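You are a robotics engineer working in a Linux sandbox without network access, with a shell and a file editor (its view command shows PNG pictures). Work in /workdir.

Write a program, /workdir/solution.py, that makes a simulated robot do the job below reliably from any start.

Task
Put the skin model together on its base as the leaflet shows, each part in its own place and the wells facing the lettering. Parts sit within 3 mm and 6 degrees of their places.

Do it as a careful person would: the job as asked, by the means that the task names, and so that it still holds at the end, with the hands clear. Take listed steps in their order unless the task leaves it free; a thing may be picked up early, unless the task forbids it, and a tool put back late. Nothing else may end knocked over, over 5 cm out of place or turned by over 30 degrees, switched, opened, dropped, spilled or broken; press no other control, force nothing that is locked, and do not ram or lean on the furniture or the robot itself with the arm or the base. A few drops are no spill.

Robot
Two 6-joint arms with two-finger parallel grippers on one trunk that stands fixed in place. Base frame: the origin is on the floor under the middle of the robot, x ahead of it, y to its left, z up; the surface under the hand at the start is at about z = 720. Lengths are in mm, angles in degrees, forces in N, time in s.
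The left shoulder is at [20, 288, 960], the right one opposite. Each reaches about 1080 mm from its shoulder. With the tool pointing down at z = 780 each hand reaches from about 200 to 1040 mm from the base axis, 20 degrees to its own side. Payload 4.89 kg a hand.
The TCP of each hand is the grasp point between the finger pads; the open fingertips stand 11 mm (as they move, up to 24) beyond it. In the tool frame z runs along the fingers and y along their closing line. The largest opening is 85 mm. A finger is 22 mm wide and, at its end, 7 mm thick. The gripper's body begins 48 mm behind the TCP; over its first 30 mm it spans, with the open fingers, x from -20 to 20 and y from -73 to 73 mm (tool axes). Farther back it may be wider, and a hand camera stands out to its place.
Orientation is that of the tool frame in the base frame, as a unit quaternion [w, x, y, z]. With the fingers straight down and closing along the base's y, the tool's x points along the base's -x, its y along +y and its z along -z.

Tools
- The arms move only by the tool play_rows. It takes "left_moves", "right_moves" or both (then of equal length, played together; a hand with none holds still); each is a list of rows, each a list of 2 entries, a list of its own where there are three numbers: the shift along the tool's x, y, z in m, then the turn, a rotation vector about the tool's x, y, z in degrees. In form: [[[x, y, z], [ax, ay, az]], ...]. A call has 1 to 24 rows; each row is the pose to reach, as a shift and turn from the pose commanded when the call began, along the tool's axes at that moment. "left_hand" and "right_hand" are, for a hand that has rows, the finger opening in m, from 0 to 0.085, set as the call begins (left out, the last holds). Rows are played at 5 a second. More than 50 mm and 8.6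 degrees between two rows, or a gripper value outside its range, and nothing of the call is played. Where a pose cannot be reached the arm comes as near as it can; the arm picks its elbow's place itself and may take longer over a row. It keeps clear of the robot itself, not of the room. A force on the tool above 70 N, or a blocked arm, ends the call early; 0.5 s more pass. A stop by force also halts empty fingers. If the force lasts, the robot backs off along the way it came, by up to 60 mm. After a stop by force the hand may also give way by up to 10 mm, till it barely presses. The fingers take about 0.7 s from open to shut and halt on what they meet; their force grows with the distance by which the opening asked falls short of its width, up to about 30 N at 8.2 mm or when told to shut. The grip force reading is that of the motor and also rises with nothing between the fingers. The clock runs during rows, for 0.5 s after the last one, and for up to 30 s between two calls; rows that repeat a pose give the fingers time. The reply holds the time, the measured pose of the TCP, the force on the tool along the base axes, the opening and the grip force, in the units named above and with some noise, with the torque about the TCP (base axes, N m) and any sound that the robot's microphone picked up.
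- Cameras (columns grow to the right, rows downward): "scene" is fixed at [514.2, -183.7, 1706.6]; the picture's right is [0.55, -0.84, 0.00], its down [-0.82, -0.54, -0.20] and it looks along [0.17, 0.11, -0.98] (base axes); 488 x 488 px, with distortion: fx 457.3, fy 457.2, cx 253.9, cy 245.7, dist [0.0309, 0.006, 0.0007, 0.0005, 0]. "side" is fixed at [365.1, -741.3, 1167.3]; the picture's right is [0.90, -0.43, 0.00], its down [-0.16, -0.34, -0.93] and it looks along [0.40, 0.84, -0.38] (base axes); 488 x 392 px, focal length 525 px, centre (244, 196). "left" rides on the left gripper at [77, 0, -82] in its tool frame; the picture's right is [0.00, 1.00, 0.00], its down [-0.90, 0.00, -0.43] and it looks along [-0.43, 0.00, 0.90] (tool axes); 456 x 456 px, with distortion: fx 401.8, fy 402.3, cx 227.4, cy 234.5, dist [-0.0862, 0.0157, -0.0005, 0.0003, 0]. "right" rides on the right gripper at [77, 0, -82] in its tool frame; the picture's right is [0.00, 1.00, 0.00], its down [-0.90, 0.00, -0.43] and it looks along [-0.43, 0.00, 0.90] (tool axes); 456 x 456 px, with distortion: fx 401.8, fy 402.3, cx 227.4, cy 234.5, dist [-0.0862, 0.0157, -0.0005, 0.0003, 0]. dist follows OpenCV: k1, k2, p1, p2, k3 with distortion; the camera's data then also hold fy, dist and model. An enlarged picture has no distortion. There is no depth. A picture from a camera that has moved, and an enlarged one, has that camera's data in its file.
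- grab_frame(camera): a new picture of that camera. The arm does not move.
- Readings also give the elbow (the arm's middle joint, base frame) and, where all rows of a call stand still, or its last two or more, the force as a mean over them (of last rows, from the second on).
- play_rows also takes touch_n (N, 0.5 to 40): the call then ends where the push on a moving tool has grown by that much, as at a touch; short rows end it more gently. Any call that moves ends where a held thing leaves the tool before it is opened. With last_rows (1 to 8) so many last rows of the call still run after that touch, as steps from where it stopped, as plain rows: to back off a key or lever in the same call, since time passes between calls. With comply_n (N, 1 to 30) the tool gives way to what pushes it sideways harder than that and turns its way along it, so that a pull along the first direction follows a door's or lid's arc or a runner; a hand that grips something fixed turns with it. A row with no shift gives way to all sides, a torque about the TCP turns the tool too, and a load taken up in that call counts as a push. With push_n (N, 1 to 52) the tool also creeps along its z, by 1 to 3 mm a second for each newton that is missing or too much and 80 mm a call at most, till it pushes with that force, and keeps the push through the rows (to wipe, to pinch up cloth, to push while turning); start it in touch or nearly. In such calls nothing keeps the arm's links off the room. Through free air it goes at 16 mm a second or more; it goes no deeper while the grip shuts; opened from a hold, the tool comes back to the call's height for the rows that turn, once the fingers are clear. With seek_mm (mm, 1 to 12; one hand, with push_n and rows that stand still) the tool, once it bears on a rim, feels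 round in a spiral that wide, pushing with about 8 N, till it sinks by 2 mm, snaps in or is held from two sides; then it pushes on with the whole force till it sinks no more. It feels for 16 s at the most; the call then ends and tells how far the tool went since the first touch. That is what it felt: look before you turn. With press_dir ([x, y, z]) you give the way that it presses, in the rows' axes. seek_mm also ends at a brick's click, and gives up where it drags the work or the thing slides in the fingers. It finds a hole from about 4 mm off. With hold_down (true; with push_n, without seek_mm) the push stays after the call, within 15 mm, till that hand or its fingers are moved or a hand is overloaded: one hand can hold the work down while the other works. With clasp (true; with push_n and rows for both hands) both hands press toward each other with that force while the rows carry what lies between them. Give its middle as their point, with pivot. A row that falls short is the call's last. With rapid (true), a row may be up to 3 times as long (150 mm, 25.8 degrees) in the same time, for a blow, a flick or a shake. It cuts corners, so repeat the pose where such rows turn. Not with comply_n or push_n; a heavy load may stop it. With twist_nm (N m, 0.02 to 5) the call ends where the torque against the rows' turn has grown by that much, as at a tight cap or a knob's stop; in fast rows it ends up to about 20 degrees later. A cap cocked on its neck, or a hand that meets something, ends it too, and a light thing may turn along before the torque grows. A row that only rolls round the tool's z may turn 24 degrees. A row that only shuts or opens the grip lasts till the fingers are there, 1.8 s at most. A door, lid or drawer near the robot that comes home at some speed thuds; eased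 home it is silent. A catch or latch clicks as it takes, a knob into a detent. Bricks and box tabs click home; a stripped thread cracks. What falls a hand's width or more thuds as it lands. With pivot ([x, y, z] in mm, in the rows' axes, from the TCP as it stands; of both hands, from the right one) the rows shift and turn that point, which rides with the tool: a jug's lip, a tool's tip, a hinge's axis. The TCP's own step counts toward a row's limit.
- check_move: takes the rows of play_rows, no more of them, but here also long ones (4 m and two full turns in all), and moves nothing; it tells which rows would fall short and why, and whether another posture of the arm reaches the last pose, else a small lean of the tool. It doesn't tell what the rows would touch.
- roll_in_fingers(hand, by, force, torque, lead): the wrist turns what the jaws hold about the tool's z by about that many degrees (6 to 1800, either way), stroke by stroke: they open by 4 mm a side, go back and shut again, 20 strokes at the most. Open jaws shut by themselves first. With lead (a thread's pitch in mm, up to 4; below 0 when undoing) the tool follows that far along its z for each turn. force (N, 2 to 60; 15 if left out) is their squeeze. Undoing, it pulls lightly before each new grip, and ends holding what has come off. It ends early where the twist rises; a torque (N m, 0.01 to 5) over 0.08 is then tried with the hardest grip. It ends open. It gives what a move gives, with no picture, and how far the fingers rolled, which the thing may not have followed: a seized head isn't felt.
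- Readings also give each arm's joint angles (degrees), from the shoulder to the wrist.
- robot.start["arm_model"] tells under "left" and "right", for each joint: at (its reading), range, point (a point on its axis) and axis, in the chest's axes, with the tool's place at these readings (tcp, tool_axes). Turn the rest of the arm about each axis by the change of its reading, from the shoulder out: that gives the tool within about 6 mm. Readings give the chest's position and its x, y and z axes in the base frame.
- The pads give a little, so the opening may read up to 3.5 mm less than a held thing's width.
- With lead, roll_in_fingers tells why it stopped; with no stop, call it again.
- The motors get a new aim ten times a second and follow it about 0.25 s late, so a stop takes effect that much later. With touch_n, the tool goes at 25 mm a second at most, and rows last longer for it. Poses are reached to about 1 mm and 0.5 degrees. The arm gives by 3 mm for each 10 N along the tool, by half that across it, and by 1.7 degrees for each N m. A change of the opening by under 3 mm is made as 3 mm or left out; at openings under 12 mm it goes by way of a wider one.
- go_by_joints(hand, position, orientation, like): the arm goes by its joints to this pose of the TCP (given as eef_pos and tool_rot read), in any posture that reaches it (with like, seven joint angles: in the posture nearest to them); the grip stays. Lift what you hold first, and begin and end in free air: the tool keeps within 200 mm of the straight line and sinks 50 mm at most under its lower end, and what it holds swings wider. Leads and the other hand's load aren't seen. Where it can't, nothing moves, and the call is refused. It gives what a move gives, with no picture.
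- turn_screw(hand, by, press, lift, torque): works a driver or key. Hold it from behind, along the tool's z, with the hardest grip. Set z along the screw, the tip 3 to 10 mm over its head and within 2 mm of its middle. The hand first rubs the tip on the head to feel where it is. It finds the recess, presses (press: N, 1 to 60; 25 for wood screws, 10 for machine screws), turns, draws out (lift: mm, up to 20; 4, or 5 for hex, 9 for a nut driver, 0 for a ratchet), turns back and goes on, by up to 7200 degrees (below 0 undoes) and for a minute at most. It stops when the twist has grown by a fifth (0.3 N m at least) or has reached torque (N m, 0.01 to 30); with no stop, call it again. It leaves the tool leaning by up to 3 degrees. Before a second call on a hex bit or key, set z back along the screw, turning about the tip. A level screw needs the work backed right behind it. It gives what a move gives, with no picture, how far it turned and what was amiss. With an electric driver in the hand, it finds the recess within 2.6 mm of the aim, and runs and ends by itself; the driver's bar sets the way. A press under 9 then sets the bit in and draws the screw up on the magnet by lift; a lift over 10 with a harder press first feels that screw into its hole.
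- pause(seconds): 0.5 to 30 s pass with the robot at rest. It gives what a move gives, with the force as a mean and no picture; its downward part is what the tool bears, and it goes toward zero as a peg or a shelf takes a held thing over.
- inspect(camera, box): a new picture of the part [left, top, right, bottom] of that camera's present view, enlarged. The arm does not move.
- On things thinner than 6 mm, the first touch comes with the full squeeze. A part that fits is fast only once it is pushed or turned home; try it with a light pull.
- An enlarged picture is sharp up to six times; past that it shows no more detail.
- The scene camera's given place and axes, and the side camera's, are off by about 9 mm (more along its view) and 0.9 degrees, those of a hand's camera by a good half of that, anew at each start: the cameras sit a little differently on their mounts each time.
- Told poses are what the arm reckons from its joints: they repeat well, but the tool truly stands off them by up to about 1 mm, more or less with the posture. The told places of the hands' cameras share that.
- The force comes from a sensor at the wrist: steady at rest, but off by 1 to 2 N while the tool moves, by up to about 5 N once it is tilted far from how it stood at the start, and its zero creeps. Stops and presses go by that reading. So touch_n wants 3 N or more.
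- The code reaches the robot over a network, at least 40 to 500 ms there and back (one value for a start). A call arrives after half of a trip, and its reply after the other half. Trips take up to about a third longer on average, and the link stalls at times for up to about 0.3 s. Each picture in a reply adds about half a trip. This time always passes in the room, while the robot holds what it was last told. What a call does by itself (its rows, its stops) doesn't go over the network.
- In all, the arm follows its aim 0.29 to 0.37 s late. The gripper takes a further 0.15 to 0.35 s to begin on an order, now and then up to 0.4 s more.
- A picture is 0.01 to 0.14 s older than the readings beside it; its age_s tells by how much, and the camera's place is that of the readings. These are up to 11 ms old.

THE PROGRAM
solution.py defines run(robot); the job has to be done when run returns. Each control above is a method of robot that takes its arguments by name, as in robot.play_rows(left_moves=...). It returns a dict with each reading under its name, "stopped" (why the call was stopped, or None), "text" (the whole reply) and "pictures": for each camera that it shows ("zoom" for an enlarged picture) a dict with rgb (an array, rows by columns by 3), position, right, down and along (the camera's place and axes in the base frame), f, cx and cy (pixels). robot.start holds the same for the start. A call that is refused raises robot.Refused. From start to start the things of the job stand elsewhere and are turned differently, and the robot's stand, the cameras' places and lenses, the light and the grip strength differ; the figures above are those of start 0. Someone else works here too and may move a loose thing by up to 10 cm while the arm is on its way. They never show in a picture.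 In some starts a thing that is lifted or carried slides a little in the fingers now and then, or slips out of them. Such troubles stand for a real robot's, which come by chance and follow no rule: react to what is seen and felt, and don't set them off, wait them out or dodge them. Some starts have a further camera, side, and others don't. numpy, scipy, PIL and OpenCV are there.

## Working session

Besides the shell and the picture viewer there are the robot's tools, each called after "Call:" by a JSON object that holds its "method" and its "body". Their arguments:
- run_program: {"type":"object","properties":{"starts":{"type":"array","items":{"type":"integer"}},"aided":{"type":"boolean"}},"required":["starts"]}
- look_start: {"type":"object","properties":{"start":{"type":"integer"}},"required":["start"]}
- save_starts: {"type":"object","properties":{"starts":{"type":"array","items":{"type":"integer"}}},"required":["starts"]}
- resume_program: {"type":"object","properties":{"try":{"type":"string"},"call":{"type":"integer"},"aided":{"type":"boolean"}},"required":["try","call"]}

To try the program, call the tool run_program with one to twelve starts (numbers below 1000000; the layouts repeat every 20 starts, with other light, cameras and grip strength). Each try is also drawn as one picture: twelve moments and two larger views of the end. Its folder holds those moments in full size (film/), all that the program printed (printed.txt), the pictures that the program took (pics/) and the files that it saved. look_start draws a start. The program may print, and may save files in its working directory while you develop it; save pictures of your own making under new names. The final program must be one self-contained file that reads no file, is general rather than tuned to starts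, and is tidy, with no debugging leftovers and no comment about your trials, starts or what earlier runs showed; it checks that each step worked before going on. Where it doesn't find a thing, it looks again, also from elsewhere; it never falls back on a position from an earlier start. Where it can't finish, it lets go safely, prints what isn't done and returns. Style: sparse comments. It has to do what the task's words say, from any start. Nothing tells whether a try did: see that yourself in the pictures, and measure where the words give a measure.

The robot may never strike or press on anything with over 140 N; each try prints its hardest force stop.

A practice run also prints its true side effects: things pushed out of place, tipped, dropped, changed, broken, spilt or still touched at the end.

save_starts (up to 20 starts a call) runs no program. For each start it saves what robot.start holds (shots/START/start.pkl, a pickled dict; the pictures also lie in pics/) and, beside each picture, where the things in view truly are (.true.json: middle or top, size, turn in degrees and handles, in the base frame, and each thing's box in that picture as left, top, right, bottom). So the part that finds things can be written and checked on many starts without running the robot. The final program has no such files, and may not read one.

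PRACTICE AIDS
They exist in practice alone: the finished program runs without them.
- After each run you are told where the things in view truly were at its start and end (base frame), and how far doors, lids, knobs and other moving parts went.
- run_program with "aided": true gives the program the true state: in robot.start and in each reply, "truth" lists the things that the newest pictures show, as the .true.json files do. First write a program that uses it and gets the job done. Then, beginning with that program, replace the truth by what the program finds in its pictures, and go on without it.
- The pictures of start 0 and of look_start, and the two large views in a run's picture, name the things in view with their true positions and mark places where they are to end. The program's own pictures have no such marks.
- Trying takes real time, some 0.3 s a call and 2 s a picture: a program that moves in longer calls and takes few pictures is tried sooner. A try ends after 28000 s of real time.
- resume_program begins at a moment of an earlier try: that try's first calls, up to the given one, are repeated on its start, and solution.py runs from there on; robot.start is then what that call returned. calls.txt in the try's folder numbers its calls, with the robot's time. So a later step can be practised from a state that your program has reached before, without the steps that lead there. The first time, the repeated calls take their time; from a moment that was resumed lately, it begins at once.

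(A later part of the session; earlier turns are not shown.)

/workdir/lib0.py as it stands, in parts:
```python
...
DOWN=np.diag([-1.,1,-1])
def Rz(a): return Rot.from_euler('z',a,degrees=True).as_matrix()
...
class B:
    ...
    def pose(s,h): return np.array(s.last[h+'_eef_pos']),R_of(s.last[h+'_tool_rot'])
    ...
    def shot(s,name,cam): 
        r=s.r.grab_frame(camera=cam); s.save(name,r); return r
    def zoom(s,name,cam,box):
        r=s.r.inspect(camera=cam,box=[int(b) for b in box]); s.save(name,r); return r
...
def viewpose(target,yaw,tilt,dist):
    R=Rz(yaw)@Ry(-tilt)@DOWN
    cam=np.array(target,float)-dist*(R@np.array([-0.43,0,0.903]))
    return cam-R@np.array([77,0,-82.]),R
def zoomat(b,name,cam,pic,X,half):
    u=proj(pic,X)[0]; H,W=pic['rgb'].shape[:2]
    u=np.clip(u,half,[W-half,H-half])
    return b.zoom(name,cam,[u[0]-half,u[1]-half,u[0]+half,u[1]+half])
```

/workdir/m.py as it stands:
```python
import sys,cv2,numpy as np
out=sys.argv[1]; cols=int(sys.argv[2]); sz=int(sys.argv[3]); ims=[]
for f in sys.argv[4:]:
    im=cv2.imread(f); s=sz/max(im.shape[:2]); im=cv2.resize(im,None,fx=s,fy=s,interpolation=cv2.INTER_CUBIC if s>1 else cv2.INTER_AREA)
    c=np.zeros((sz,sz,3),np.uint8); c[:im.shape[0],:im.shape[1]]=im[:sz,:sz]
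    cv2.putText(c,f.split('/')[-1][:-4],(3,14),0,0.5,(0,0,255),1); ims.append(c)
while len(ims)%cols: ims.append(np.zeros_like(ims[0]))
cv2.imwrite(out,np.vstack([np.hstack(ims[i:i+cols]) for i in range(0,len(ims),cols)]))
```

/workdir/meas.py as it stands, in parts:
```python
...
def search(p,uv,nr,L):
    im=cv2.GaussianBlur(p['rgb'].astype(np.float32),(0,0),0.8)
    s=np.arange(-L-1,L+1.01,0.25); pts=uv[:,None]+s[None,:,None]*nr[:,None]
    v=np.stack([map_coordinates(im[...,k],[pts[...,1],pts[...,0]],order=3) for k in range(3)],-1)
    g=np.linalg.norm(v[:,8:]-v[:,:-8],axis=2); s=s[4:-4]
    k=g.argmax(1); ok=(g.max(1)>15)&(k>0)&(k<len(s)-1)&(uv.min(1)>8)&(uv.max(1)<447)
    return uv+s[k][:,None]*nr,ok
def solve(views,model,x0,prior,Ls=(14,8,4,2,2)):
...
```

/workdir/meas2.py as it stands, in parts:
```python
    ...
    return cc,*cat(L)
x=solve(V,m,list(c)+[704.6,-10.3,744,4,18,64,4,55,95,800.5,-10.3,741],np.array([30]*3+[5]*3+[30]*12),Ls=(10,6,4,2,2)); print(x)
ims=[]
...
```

View /workdir/v/b.png

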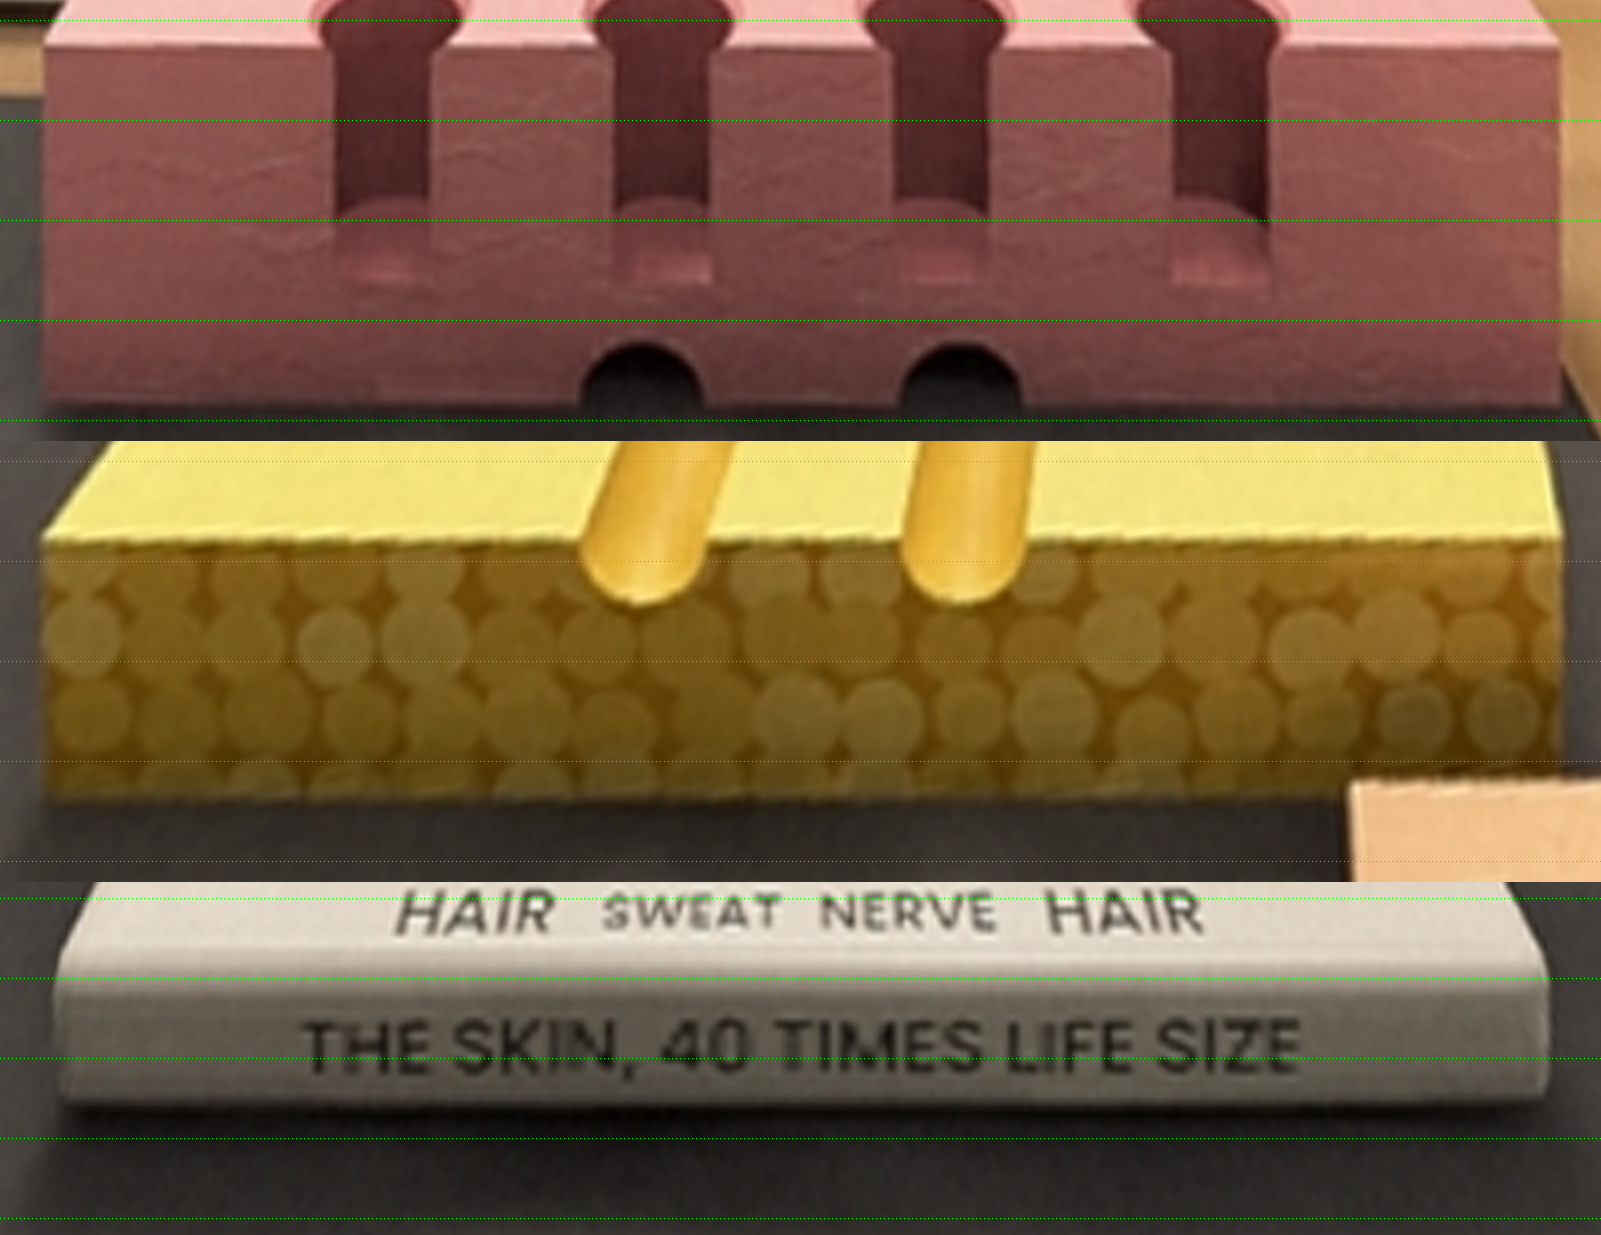

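Call:
{"method": "run_program", "body": {"starts": [0], "aided": true}}

```text
start 0: the program ran to its end; ended at 64 s after 46 calls; force stops 0; side effects: none; picture: runs/007_start0/film.png
truly, at the start (base frame, mm): fat layer middle [870.0, 120.0, 741.0], turned -90.0 degrees; dermis layer middle [900.0, -180.0, 746.0], turned -88.0 degrees; epidermis layer middle [801.0, -10.0, 734.0], turned -90.0 degrees; model artery middle [750.0, 190.0, 742.0], turned -90.0 degrees; model vein middle [750.0, -210.0, 742.0], turned -90.0 degrees; hair follicle middle [660.0, 215.0, 762.0], turned -90.0 degrees; sweat gland middle [663.0, -299.0, 743.0], turned 109.0 degrees; nerve ending middle [653.0, 270.0, 740.0], turned -69.0 degrees; hair follicle middle [660.0, -235.0, 762.0], turned -90.0 degrees; yellow toner plug middle [642.0, -334.0, 726.0], turned 90.0 degrees; purple toner plug middle [642.0, -377.0, 726.0], turned 90.0 degrees; skin model base middle [705.0, -10.0, 776.0], turned -90.0 degrees; red toner plug middle [642.0, -419.0, 726.0], turned 90.0 degrees; orange toner plug middle [642.0, -462.0, 726.0], turned 90.0 degrees; yellow toner plug middle [702.0, -356.0, 726.0], turned 90.0 degrees; purple toner plug middle [702.0, -398.0, 726.0], turned 90.0 degrees
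truly, at the end (base frame, mm): fat layer middle [870.0, 120.0, 741.0], turned -90.0 degrees; dermis layer middle [900.0, -180.0, 746.0], turned -88.0 degrees; epidermis layer middle [801.0, -10.0, 734.0], turned -90.0 degrees; model artery middle [750.0, 190.0, 742.0], turned -90.0 degrees; model vein middle [750.0, -210.0, 742.0], turned -90.0 degrees; hair follicle middle [660.0, 215.0, 762.0], turned -90.0 degrees; sweat gland middle [663.0, -299.0, 743.0], turned 109.0 degrees; nerve ending middle [653.0, 270.0, 740.0], turned -69.0 degrees; hair follicle middle [660.0, -235.0, 762.0], turned -90.0 degrees; skin model base middle [705.0, -10.0, 776.0], turned -90.0 degrees; parts board middle [765.0, -10.0, 731.0], turned -90.0 degrees; yellow toner plug middle [642.0, -334.0, 726.0], turned 90.0 degrees; skin model leaflet middle [1040.0, -10.0, 853.0], turned -90.0 degrees; yellow toner plug middle [702.0, -356.0, 726.0], turned 90.0 degrees; yellow toner lead middle [843.0, -344.0, 722.0]; purple toner plug middle [642.0, -377.0, 726.0], turned 90.0 degrees
d (1 is at the shoulder); short by 291.0 mm and 0.0 degrees; no clear posture reaches the last pose from here)', 'truth': [{'name': 'fat layer', 'centre': [870.0, 120.0, 741.0], 'size': [152.0, 56.0, 26.0], 'yaw': -90.0, 'tilt': 0, 'foot_top_z': [728.0, 754.0]}, {'name': 'dermis layer', 'centre': [900.0, -180.0, 746.0], 'size': [152.0, 56.0, 36.0], 'yaw': -88.0, 'tilt': 0, 'foot_top_z': [728.0, 764.0]}, {'name': 'epidermis layer', 'centre': [801.0, -10.0, 734.0], 'size': [152.0, 56.0, 13.0], 'yaw': -90.0, 'tilt': 0, 'foot_top_z': [728.0, 741.0]}, {'name': 'model artery', 'centre': [750.0, 190.0, 742.0], 'size': [12.0, 84.0, 12.0], 'yaw': -90.0, 'tilt': 0, 'foot_top_z': [736.0, 748.0]}, {'name': 'model vein',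 'centre': [750.0, -210.0, 742.0], 'size': [12.0, 84.0, 12.0], 'yaw': -90.0, 'tilt': 0, 'foot_top_z': [736.0, 748.0]}, {'name': 'hair follicle', 'centre': [660.0, 215.0, 762.0], 'size': [14.0, 14.0, 68.0], 'yaw': -90.0, 'tilt': 0, 'foot_top_z': [728.0, 796.0]}, {'name': 'sweat gland', 'centre': [663.0, -299.0, 743.0], 'size': [14.0, 14.0, 46.0], 'yaw': 109.0, 'tilt': 0, 'foot_top_z': [720.0, 766.0]}, {'name': 'nerve ending', 'centre': [653.0, 270.0, 740.0], 'size': [14.0, 14.0, 40.0], 'yaw': -69.0, 'tilt': 0, 'foot_top_z': [720.0, 760.0]}, {'name': 'hair follicle', 'centre': [660.0, -235.0, 762.0], 'size': [14.0, 14.0, 68.0], 'yaw': -90.0, 'tilt': 0, 'foot_top_z': [728.0, 796.0]}, {'name': 'skin model base', 'centre': [705.0, -10.0, 776.0], 'size': [190.0, 110.0, 96.0], 'yaw': -90.0, 'tilt': 0, 'foot_top_z': [728.0, 824.0]}, {'name': 'parts board', 'centre': [765.0, -10.0, 731.0], 'size': [500.0, 310.0, 22.0], 'yaw': -90.0, 'tilt': 0, 'foot_top_z': [720.0, 742.0]}, {'name': 'yellow toner plug', 'centre': [642.0, -334.0, 726.0], 'size': [12.0, 12.0, 52.0], 'yaw': 90.0, 'tilt': 90, 'foot_top_z': [720.0, 732.0]}, {'name': 'skin model leaflet', 'centre': [1040.0, -10.0, 853.0], 'size': [420.0, 193.0, 265.0], 'yaw': -90.0, 'tilt': 0, 'foot_top_z': [720.0, 985.0]}, {'name': 'yellow toner plug', 'centre': [702.0, -356.0, 726.0], 'size': [12.0, 12.0, 52.0], 'yaw': 90.0, 'tilt': 90, 'foot_top_z': [720.0, 732.0]}, {'name': 'yellow toner lead', 'centre': [843.0, -344.0, 722.0], 'corners': [[983.0, -331.0, 722.0], [666.0, -334.0, 726.0], [666.0, -334.0, 726.0], [986.0, -357.0, 722.0]], 'top_z': 726.0}, {'name': 'purple toner plug', 'centre': [642.0, -377.0, 726.0], 'size': [12.0, 12.0, 52.0], 'yaw': 90.0, 'tilt': 90, 'foot_top_z': [720.0, 732.0]}], 'pictures': {}}
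```

```bash
cd /workdir; head -46 runs/007_start0/printed.txt | cut -c1-230; sed -i '/^seen=/,/^for k,v in seen/d; s/\[704.6,-10.3,744,4,18,64,4,/[704.6,-10.3,748,4,20,64,4,/; s/Ls=(10,6,4,2,2)/Ls=(4,3,2,2)/; s/\[30\]\*12/[30,30,.1]+[30]*9/' meas2.py; python3 meas2.py
```

```text
 [700. -50. 900.] err [-0.1 -0.1 -0.1] [-0.24 -0.08  0.  ] 3.3 [0.1, -0.3, -0.1] None
pause [700. -50. 900.] err [-0.1 -0.1 -0.3] [-0.08 -0.24 -0.16] 4.9 [-0.2, 0.0, 0.1] None
pause [700. -50. 900.] err [-0.1 -0.1 -0.3] [-0.08 -0.24 -0.16] 6.6 [-0.2, -0.1, 0.3] None
zero [700. -50. 900.] err [-0.1 -0.1 -0.3] [-0.08 -0.24 -0.16] 8.0 [-0.1, -0.3, 0.0] None
zero [700. -50. 900.] err [-0.1 -0.1 -0.3] [-0.08 -0.24 -0.16] 9.3 [-0.2, 0.1, 0.0] None
zero [700. -50. 900.] err [-0.1 -0.1 -0.3] [-0.08 -0.24 -0.16] 10.7 [-0.4, 0.0, -0.2] None
zero [700. -50. 900.] err [ 0.  -0.1 -0.3] [-0.08 -0.24 -0.16] 12.1 [-0.2, -0.1, 0.2] None
x.3 [700.3 -50.  900. ] err [-0.3 -0.1 -0.3] [-0.08 -0.24 -0.16] 13.4 [-0.4, 0.0, -0.1] None
x.3 [700.6 -50.  900. ] err [-0.6 -0.1 -0.3] [-0.08 -0.24 -0.16] 14.8 [-0.3, -0.1, -0.2] None
x.3 [700.9 -50.  900. ] err [ 0.4 -0.2 -0.1] [-0.08 -0.24 -0.16] 16.2 [-0.1, 0.0, 0.1] None
x.3 [701.2 -50.  900. ] err [ 0.2 -0.2 -0.1] [-0.08 -0.24 -0.16] 17.6 [-0.1, 0.0, -0.2] None
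x.3 [701.5 -50.  900. ] err [-0.1 -0.2 -0.1] [-0.08 -0.24 -0.16] 18.9 [-0.1, 0.4, 0.3] None
x.3 [701.8 -50.  900. ] err [-0.4 -0.2 -0.1] [-0.08 -0.24 -0.16] 20.3 [0.2, -0.1, 0.2] None
z2 [701.8 -50.  898. ] err [ 0.3  0.4 -0.1] [-0.24 -0.08 -0.16] 21.3 [0.2, 0.2, -0.3] None
z2 [701.8 -50.  896. ] err [0.4 0.3 0.1] [-0.08 -0.24 -0.16] 22.3 [0.1, -0.3, 0.1] None
z2 [701.8 -50.  894. ] err [0.2 0.1 0. ] [-0.16 -0.16 -0.16] 23.2 [0.1, 0.2, -0.1] None
z2 [701.8 -50.  892. ] err [ 0.3  0.3 -0.3] [-0.08 -0.24 -0.16] 24.2 [0.1, 0.3, 0.0] None
z10 [701.8 -50.  882. ] err [-0.3  0.   0.4] [-0.08 -0.24 -0.16] 26.2 [0.1, 0.1, 0.1] None
z10 [701.8 -50.  872. ] err [ 0.  -0.5  0.1] [-0.08 -0.24 -0.16] 28.2 [0.0, 0.1, 0.6] None
z10 [701.8 -50.  862. ] err [ 0.1 -0.5  0.1] [-0.08 -0.24 -0.16] 30.1 [0.3, 0.1, 0.0] None
z10 [701.8 -50.  852. ] err [ 0.2 -0.3  0.4] [-0.08 -0.24 -0.16] 32.1 [0.0, 0.2, 0.0] None
z10t [701.8 -50.  862. ] err [ 0.2 -0.3  0.2] [-0.08 -0.24 -0.16] 34.1 [-0.2, 0.0, -0.2] None
z10t [701.8 -50.  872. ] err [ 0.4 -0.5 -0.1] [-0.08 -0.24 -0.16] 36.1 [0.3, 0.1, -0.1] None
z10t [701.8 -50.  882. ] err [ 0.2 -0.5 -0.8] [-0.08 -0.24 -0.16] 38.0 [0.0, 0.2, -0.4] None
z10t [701.8 -50.  892. ] err [ 0.2 -0.4 -0.1] [-0.08 -0.24 -0.16] 40.0 [-0.2, -0.1, -0.1] None
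 [ 600. -300.  900.] err [ 0.  -0.4 -0.3] [-0.11 -0.23 -0.23] 43.6 [0.5, 0.2, 0.1] None
 [700. -50. 900.] err [ 0.  -0.4  0.2] [-0.08 -0.24 -0.16] 47.1 [-0.3, 0.1, 0.1] None
 [ 600. -300.  900.] err [-0.5 -0.6 -0.1] [ 0.11 -0.23 -0.23] 50.7 [0.5, 0.3, 0.2] None
 [700. -50. 900.] err [-0.1 -0.2 -0.1] [ 0.16  0.16 -0.08] 54.3 [0.0, 0.1, 0.0] None
 [ 600. -300.  900.] err [-0.1 -0.4 -0.5] [-0.11 -0.23 -0.11] 57.9 [-0.1, 0.3, -0.1] None
 [700. -50. 900.] err [0.2 0.3 0.3] [ 0.08  0.24 -0.16] 61.4 [0.1, -0.4, -0.2] None
600 -300 every row is in reach
750 -300 every row is in reach
900 -300 every row is in reach
600 0 every row is in reach
750 0 every row is in reach
900 0 right hand would fall short: row 1 (row 1: joint 3 at its end (1 is at the shoulder); short by 26.0 mm and 0.0 degrees; no clear posture reaches the last pose from here; it does with the tool turned b
600 200 right hand would fall short: row 1 (row 1: the arm would meet the other arm; short by 143.0 mm and 0.0 degrees; no clear posture reaches the last pose from here)
750 200 right hand would fall short: row 1 (row 1: joint 3 at its end (1 is at the shoulder); short by 16.0 mm and 0.0 degrees; no clear posture reaches the last pose from here; it does with the tool turned b
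900 200 right hand would fall short: row 1 (row 1: joint 3 at its end (1 is at the shoulder); short by 138.0 mm and 0.0 degrees; no clear posture reaches the last pose from here)
600 300 right hand would fall short: row 1 (row 1: the arm would meet the other arm; short by 235.0 mm and 0.0 degrees; no clear posture reaches the last pose from here)
750 300 right hand would fall short: row 1 (row 1: the arm would meet the other arm; short by 146.0 mm and 0.0 degrees; no clear posture reaches the last pose from here)
900 300 right hand would fall short: row 1 (row 1: joint 3 at its end (1 is at the shoulder); short by 211.0 mm and 0.0 degrees; no clear posture reaches the last pose from here)
600 400 right hand would fall short: row 1 (row 1: the arm would meet the other arm; short by 330.0 mm and 0.0 degrees; no clear posture reaches the last pose from here)
750 400 right hand would fall short: row 1 (row 1: the arm would meet the other arm; short by 256.0 mm and 0.0 degrees; no clear posture reaches the last pose from here)
900 400 right hand would fall short: row 1 (row 1: joint 3 at its end (1 is at the shoulder); short by 291.0 mm and 0.0 degrees; no clear posture reaches the last pose from here)
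med res [0.25, 0.26, 0.02, 0.24, 0.01, 0.25, 0.24, 0.25, 0.25, 0.02]
[  2.61   0.23  -1.82  -0.29   0.     0.33 704.67 -10.3  751.04   5.42  19.42  64.52   2.98  55.08  94.85 800.48 -10.28 741.14]
```

View /workdir/v/a.png

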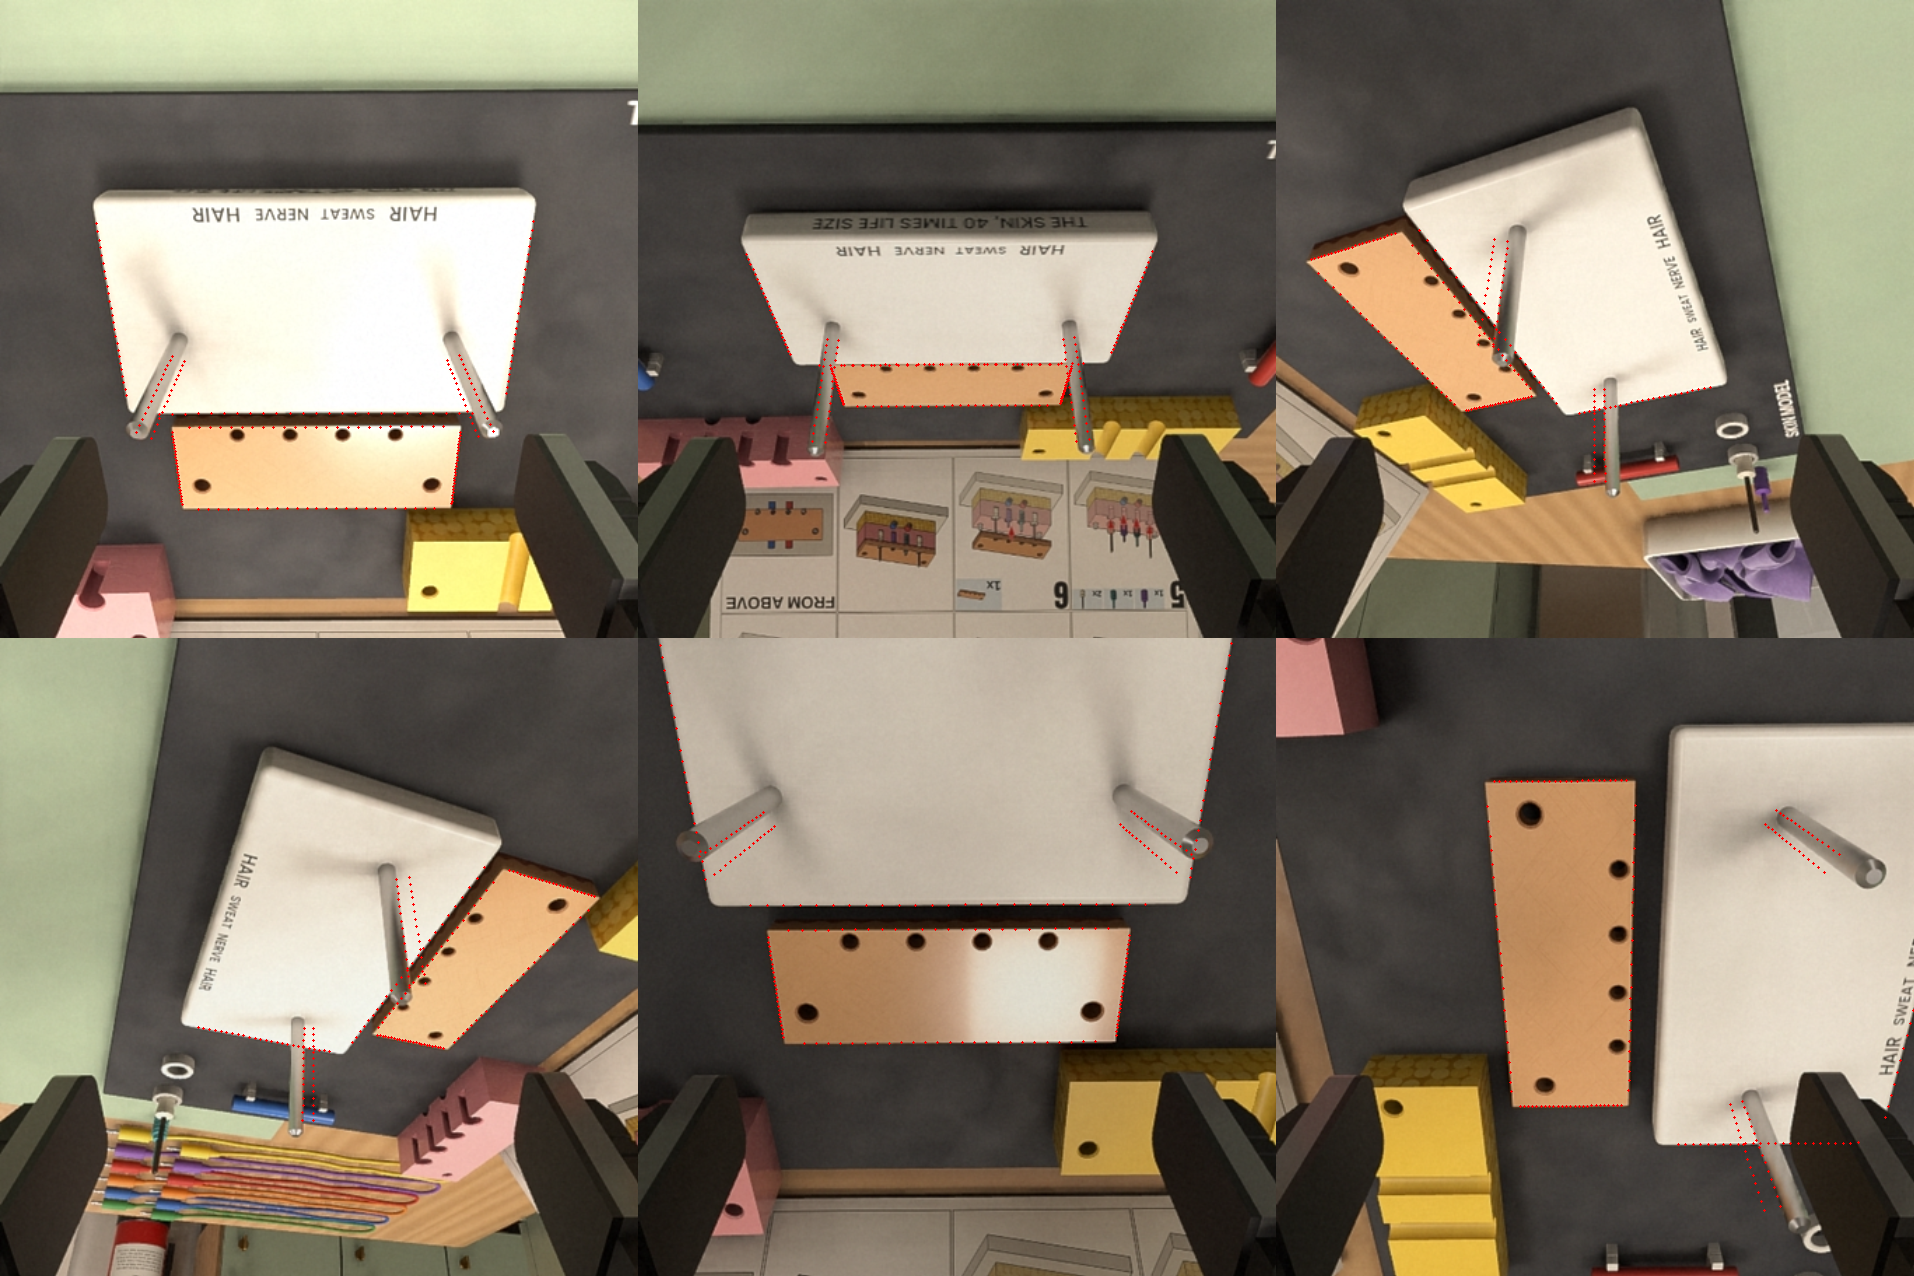

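```bash
cd /workdir; sed -i 's/\[704.6,-10.3,748,4,20,64,4,/[704.6,-10.3,750,4,12,64,4,/' meas2.py; sed -i 's/return uv+s\[k\]\[:,None\]\*nr,ok/k=np.clip(k,1,len(s)-2); i=np.arange(len(k)); a,b,c=g[i,k-1],g[i,k],g[i,k+1]; d=np.clip((a-c)\/(2*(a-2*b+c)-1e-9),-1,1)*.25; return uv+(s[k]+d)[:,None]*nr,ok/' meas.py; python3 meas2.py
cat >> lib0.py <<'E'
class C(B):
    def __init__(s,robot):
        B.__init__(s,robot); s.cmd={h:s.pose(h) for h in('left','right')}
    def mv(s,h,p,Rn=None,w=None,step=40,tag='',**kw):
        P,R=s.cmd[h]
        if Rn is None: Rn=R
        d=R.T@(np.array(p,float)-P); rv=Rot.from_matrix(R.T@Rn).as_rotvec(degrees=True)
        n=int(max(1,np.ceil(np.linalg.norm(d)/step),np.ceil(np.linalg.norm(rv)/8)))
        rows=[[list(d*k/n/1000),list(rv*k/n)] for k in range(1,n+1)]
        if w is not None: kw[h+'_hand']=w/1000
        r=s.last=s.r.play_rows(**{h+'_moves':rows},**kw)
        s.cmd[h]=s.pose(h) if r['stopped'] else (np.array(p,float),Rn)
        print(tag,np.round(p,1),r[h+'_eef_pos'],r[h+'_wrist_force'],r[h+'_width'],r[h+'_finger_force'],r['t'],(r['stopped'] or '')[:100])
        return r
    def tr(s,*names):
        r=s.r.grab_frame(camera='side')
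        print('   TRUTH',[(t['name'],t['centre'],t.get('yaw'),t.get('tilt')) for t in r['truth'] if any(n in t['name'] for n in names)])
E
cat lib0.py > solution.py; cat >> solution.py <<'E'
def run(robot):
    b=C(robot); h='right'; side=robot.start['pictures']['side']
    b.mv('left',[330,520,950],DOWN)
    R=Rz(90)@DOWN
    # shut fingers in front of the base: gap from pad face to base face
    for gap in (8,9.5,11,12,13,15):
        b.mv(h,[649.6-gap,-10,780],R,0)
        b.mv(h,[649.6-gap,-10,753],R,step=1.5,touch_n=3,tag=f'GAP{gap}')
        b.mv(h,[649.6-gap,-10,780],R)
    b.mv(h,[675,-10,780],R); b.mv(h,[675,-10,765],R,step=1,touch_n=3,tag='BASETOP')
    b.mv(h,[675,-10,780],R); b.mv(h,[630,-10,780],R); b.mv(h,[630,-10,762],R); b.mv(h,[645,-10,762],R,step=1,touch_n=10,tag='PUSHBASE'); b.tr('base','board')
    b.mv(h,[630,-10,762],R); b.mv(h,[630,-10,880],R); b.mv(h,[801,-10,880],R); b.mv(h,[801,-10,770],R)
    b.mv(h,[801,-10,760],R,step=1,touch_n=3,tag='EPITOP')
    p=b.cmd[h][0]; b.mv(h,p+[0,0,-1.2]); b.mv(h,p+[0,-12,-1.2],step=2,tag='DRAG'); b.tr('epi')
    b.mv(h,p+[0,0,-1.2],step=2,tag='DRAG'); b.mv(h,[801,-10,790],R); b.tr('epi')
    b.mv(h,[804.5,-10,770],R,66)
    b.mv(h,[804.5,-10,748],R,step=1,touch_n=3,tag='INGAP')
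    zoomat(b,'gap','side',side,[770,-10,750],40); b.shot('gap','right')
    p=b.cmd[h][0]; b.mv(h,p+[8,0,0],step=1); b.tr('epi','base')
    b.mv(h,[809,-10,751],R,step=1,touch_n=4); b.mv(h,b.cmd[h][0],w=0); b.mv(h,[809,-10,870],R); b.shot('held','right'); b.tr('epi')
    b.mv(h,[705,-10,870],R);b.mv(h,[704.6,-10.3,852],R); b.shot('over','right'); b.zoom('overz','right',[0,0,456,456]); b.tr('epi')
    b.mv(h,[704.6,-10.3,840],R,step=1,touch_n=4); b.shot('in','right')
    b.mv(h,[704.6,-10.3,770],R,step=4,touch_n=6); b.tr('epi')
    b.mv(h,b.cmd[h][0],w=66); b.mv(h,[705,-10,880],R)
    b.mv(h,[662.6,-299.3,880],R,20);b.mv(h,[662.6,-299.3,800],R); b.shot('g0','right'); b.mv(h,[662.6,-299.3,772],R,step=4,touch_n=4); b.shot('g1','right')
    b.mv(h,b.cmd[h][0],w=0); b.mv(h,[662.6,-299.3,880],R); b.tr('gland'); b.mv(h,[682,4,868],R); b.shot('g2','right');  b.zoom('g2z','right',[150,200,306,356]); b.tr('gland')
    p,Rl=viewpose([682,4,820],-20,40,260); b.mv('left',p,Rl); b.shot('obs','left'); b.zoom('obsz','left',[150,150,306,306]); b.shot('obs','side')
E
```

```text
med res [0.28, 0.21, 0.14, 0.21, 0.09, 0.27, 0.19, 0.24, 0.24, 0.11]
[  2.55   0.32  -2.04  -0.27   0.01   0.35 704.58 -10.29 750.02   3.41  12.17  63.92   3.92  54.93  94.73 800.49 -10.3  741.19]
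```

Call:
{"method": "run_program", "body": {"starts": [0], "aided": true}}

```text
start 0: the program ran to its end; ended at 107 s after 75 calls; force stops 0; side effects: skin gland is still touched; picture: runs/008_start0/film.png
truly, at the start (base frame, mm): fat layer middle [870.0, 120.0, 741.0], turned -90.0 degrees; dermis layer middle [900.0, -180.0, 746.0], turned -88.0 degrees; epidermis layer middle [801.0, -10.0, 734.0], turned -90.0 degrees; model artery middle [750.0, 190.0, 742.0], turned -90.0 degrees; model vein middle [750.0, -210.0, 742.0], turned -90.0 degrees; hair follicle middle [660.0, 215.0, 762.0], turned -90.0 degrees; sweat gland middle [663.0, -299.0, 743.0], turned 109.0 degrees; nerve ending middle [653.0, 270.0, 740.0], turned -69.0 degrees; hair follicle middle [660.0, -235.0, 762.0], turned -90.0 degrees; yellow toner plug middle [642.0, -334.0, 726.0], turned 90.0 degrees; purple toner plug middle [642.0, -377.0, 726.0], turned 90.0 degrees; skin model base middle [705.0, -10.0, 776.0], turned -90.0 degrees; red toner plug middle [642.0, -419.0, 726.0], turned 90.0 degrees; orange toner plug middle [642.0, -462.0, 726.0], turned 90.0 degrees; yellow toner plug middle [702.0, -356.0, 726.0], turned 90.0 degrees; purple toner plug middle [702.0, -398.0, 726.0], turned 90.0 degrees
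truly, at the end (base frame, mm): fat layer middle [870.0, 120.0, 741.0], turned -90.0 degrees; dermis layer middle [900.0, -180.0, 746.0], turned -88.0 degrees; epidermis layer middle [796.0, -10.0, 734.0], turned -90.0 degrees; model artery middle [750.0, 190.0, 742.0], turned -90.0 degrees; model vein middle [750.0, -210.0, 742.0], turned -90.0 degrees; hair follicle middle [660.0, 215.0, 762.0], turned -90.0 degrees; sweat gland middle [682.0, 4.0, 839.0], turned 109.0 degrees; nerve ending middle [653.0, 270.0, 740.0], turned -69.0 degrees; hair follicle middle [660.0, -235.0, 762.0], turned -90.0 degrees; skin model base middle [705.0, -10.0, 776.0], turned -90.0 degrees; parts board middle [765.0, -10.0, 731.0], turned -90.0 degrees; skin model leaflet middle [1040.0, -10.0, 853.0], turned -90.0 degrees; yellow toner plug middle [642.0, -334.0, 726.0], turned 90.0 degrees; yellow toner plug middle [702.0, -356.0, 726.0], turned 90.0 degrees; purple toner plug middle [642.0, -377.0, 726.0], turned 90.0 degrees; yellow toner lead middle [843.0, -344.0, 722.0]
rmis layer', [801.0, -10.0, 734.0], -90.0, 0)]
DRAG [801.1 -10.  764. ] [801.0, -10.1, 765.1] [-0.2, -1.4, 3.1] 0.0 18.0 60.6 
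 [801 -10 790] [800.9, -9.9, 789.4] [0.3, 0.5, -0.3] 0.0 18.6 61.5 
   TRUTH [('epidermis layer', [801.0, -10.0, 734.0], -90.0, 0)]
 [804.5 -10.  770. ] [804.8, -10.3, 770.0] [0.1, 0.3, 0.4] 65.9 0.1 63.4 
INGAP [804.5 -10.  748. ] [805.0, -10.3, 760.3] [1.2, 0.8, 0.7] 65.6 0.0 66.3 stopped in row 12 (right hand): the force on the tool changed by as much as was asked; the commanded
 [813.  -10.3 760.3] [812.2, -10.0, 760.8] [0.1, 0.0, -0.3] 65.9 0.2 69.4 
   TRUTH [('epidermis layer', [801.0, -10.0, 734.0], -90.0, 0), ('skin model base', [705.0, -10.0, 776.0], -90.0, 0)]
 [809 -10 751] [811.1, -9.9, 758.6] [0.0, 0.1, 0.6] 65.9 0.1 71.7 stopped in row 7 (right hand): the force on the tool changed by as much as was asked; the commanded 
 [811.1  -9.9 758.6] [812.7, -9.5, 765.0] [-1.4, -0.8, 11.5] 0.0 19.6 73.7 
 [809 -10 870] [810.4, -10.0, 842.8] [0.3, 0.5, 0.0] 0.0 23.8 74.9 stopped in row 3 (right hand): the held thing left the tool; the commanded pose is now the measured 
   TRUTH [('epidermis layer', [796.0, -10.0, 734.0], -90.0, 0)]
 [705 -10 870] [704.4, -10.5, 869.6] [0.4, 0.0, -0.1] 0.0 24.1 76.7 
 [704.6 -10.3 852. ] [704.9, -10.4, 852.0] [-0.1, 0.1, 0.3] 0.0 23.7 77.7 
   TRUTH [('epidermis layer', [796.0, -10.0, 734.0], -90.0, 0)]
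 [704.6 -10.3 840. ] [704.6, -10.4, 840.0] [0.5, 0.0, 0.4] 0.0 23.4 81.5 
 [704.6 -10.3 770. ] [704.5, -10.4, 774.2] [-0.2, -0.2, 1.4] 0.0 24.5 86.3 stopped in row 18 (right hand): the force on the tool changed by as much as was asked; the commanded
   TRUTH [('epidermis layer', [796.0, -10.0, 734.0], -90.0, 0)]
 [704.5 -10.4 774.2] [704.4, -10.4, 774.3] [0.2, -0.2, 0.3] 65.6 0.0 88.5 
 [705 -10 880] [705.3, -10.3, 879.9] [0.6, 0.2, -0.2] 65.9 0.2 89.9 
 [ 662.6 -299.3  880. ] [663.9, -299.6, 880.0] [0.1, 0.2, 0.2] 20.5 0.2 92.2 
 [ 662.6 -299.3  800. ] [664.0, -299.6, 799.5] [0.1, 0.1, 0.4] 20.5 0.0 93.4 
 [ 662.6 -299.3  772. ] [663.7, -299.4, 772.0] [0.9, 0.2, 0.8] 20.5 0.2 95.8 
 [ 662.6 -299.3  772. ] [663.7, -299.4, 771.8] [1.0, 0.6, 0.8] 4.3 26.3 97.6 
 [ 662.6 -299.3  880. ] [663.5, -299.6, 880.1] [0.3, 0.2, -0.2] 4.3 26.9 99.0 
   TRUTH [('sweat gland', [664.0, -299.0, 851.0], 109.0, 0)]
 [682   4 868] [682.0, 4.2, 867.6] [0.4, -0.2, 0.1] 4.3 25.9 101.6 
   TRUTH [('sweat gland', [682.0, 4.0, 839.0], 109.0, 0)]
 [564.7  46.7 914.7] [564.6, 45.6, 915.0] [-0.2, -0.1, 0.7] 85.3 0.1 106.0
```

```bash
cd /workdir; R=runs/008_start0; grep -E "^[A-Z]|TRUTH" $R/printed.txt | cut -c1-150|head -18; python3 m.py v/a.png 4 480 $R/gap_zoom.png $R/{gap,g0,g1,g2}_right.png $R/g2z_zoom.png $R/obs_left.png $R/obsz_zoom.png $R/obs_side.png
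```

```text
GAP8 [641.6 -10.  753. ] [641.8, -10.2, 768.3] [0.5, -0.1, 0.9] 0.0 17.8 9.0 stopped in row 10 (right hand): the force on the tool changed by as much 
GAP9.5 [640.1 -10.  753. ] [640.4, -10.1, 768.3] [0.6, 0.0, 0.3] 0.0 18.3 13.7 stopped in row 10 (right hand): the force on the tool changed by as muc
GAP11 [638.6 -10.  753. ] [637.8, -10.2, 764.9] [-0.5, 0.0, 0.4] 0.0 18.6 18.7 stopped in row 12 (right hand): the force on the tool changed by as muc
GAP12 [637.6 -10.  753. ] [638.0, -9.4, 764.5] [-0.1, -0.1, 0.2] 0.0 18.6 23.9 stopped in row 13 (right hand): the force on the tool changed by as muc
GAP13 [636.6 -10.  753. ] [636.4, -10.2, 753.4] [0.0, 0.3, 0.0] 0.0 17.8 30.2 
GAP15 [634.6 -10.  753. ] [635.0, -9.9, 753.4] [-0.2, 0.2, -0.1] 0.0 18.1 36.5 
BASETOP [675 -10 765] [674.7, -10.1, 774.2] [0.1, -0.1, 0.6] 0.0 18.4 41.2 stopped in row 9 (right hand): the force on the tool changed by as much as 
PUSHBASE [645 -10 762] [637.1, -10.3, 761.8] [-0.4, 0.6, 0.1] 0.0 17.8 47.4 stopped in row 12 (right hand): the force on the tool changed by as much a
   TRUTH [('skin model base', [705.0, -10.0, 776.0], -90.0, 0), ('parts board', [765.0, -10.0, 731.0], -90.0, 0)]
EPITOP [801 -10 760] [801.1, -10.0, 765.2] [0.3, -0.3, 1.8] 0.0 18.0 55.4 stopped in row 8 (right hand): the force on the tool changed by as much as w
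DRAG [801.1 -22.  764. ] [801.2, -21.5, 765.1] [0.2, 2.4, 3.2] 0.0 18.2 58.4 
   TRUTH [('epidermis layer', [801.0, -10.0, 734.0], -90.0, 0)]
DRAG [801.1 -10.  764. ] [801.0, -10.1, 765.1] [-0.2, -1.4, 3.1] 0.0 18.0 60.6 
   TRUTH [('epidermis layer', [801.0, -10.0, 734.0], -90.0, 0)]
INGAP [804.5 -10.  748. ] [805.0, -10.3, 760.3] [1.2, 0.8, 0.7] 65.6 0.0 66.3 stopped in row 12 (right hand): the force on the tool changed by as much
   TRUTH [('epidermis layer', [801.0, -10.0, 734.0], -90.0, 0), ('skin model base', [705.0, -10.0, 776.0], -90.0, 0)]
   TRUTH [('epidermis layer', [796.0, -10.0, 734.0], -90.0, 0)]
   TRUTH [('epidermis layer', [796.0, -10.0, 734.0], -90.0, 0)]
```

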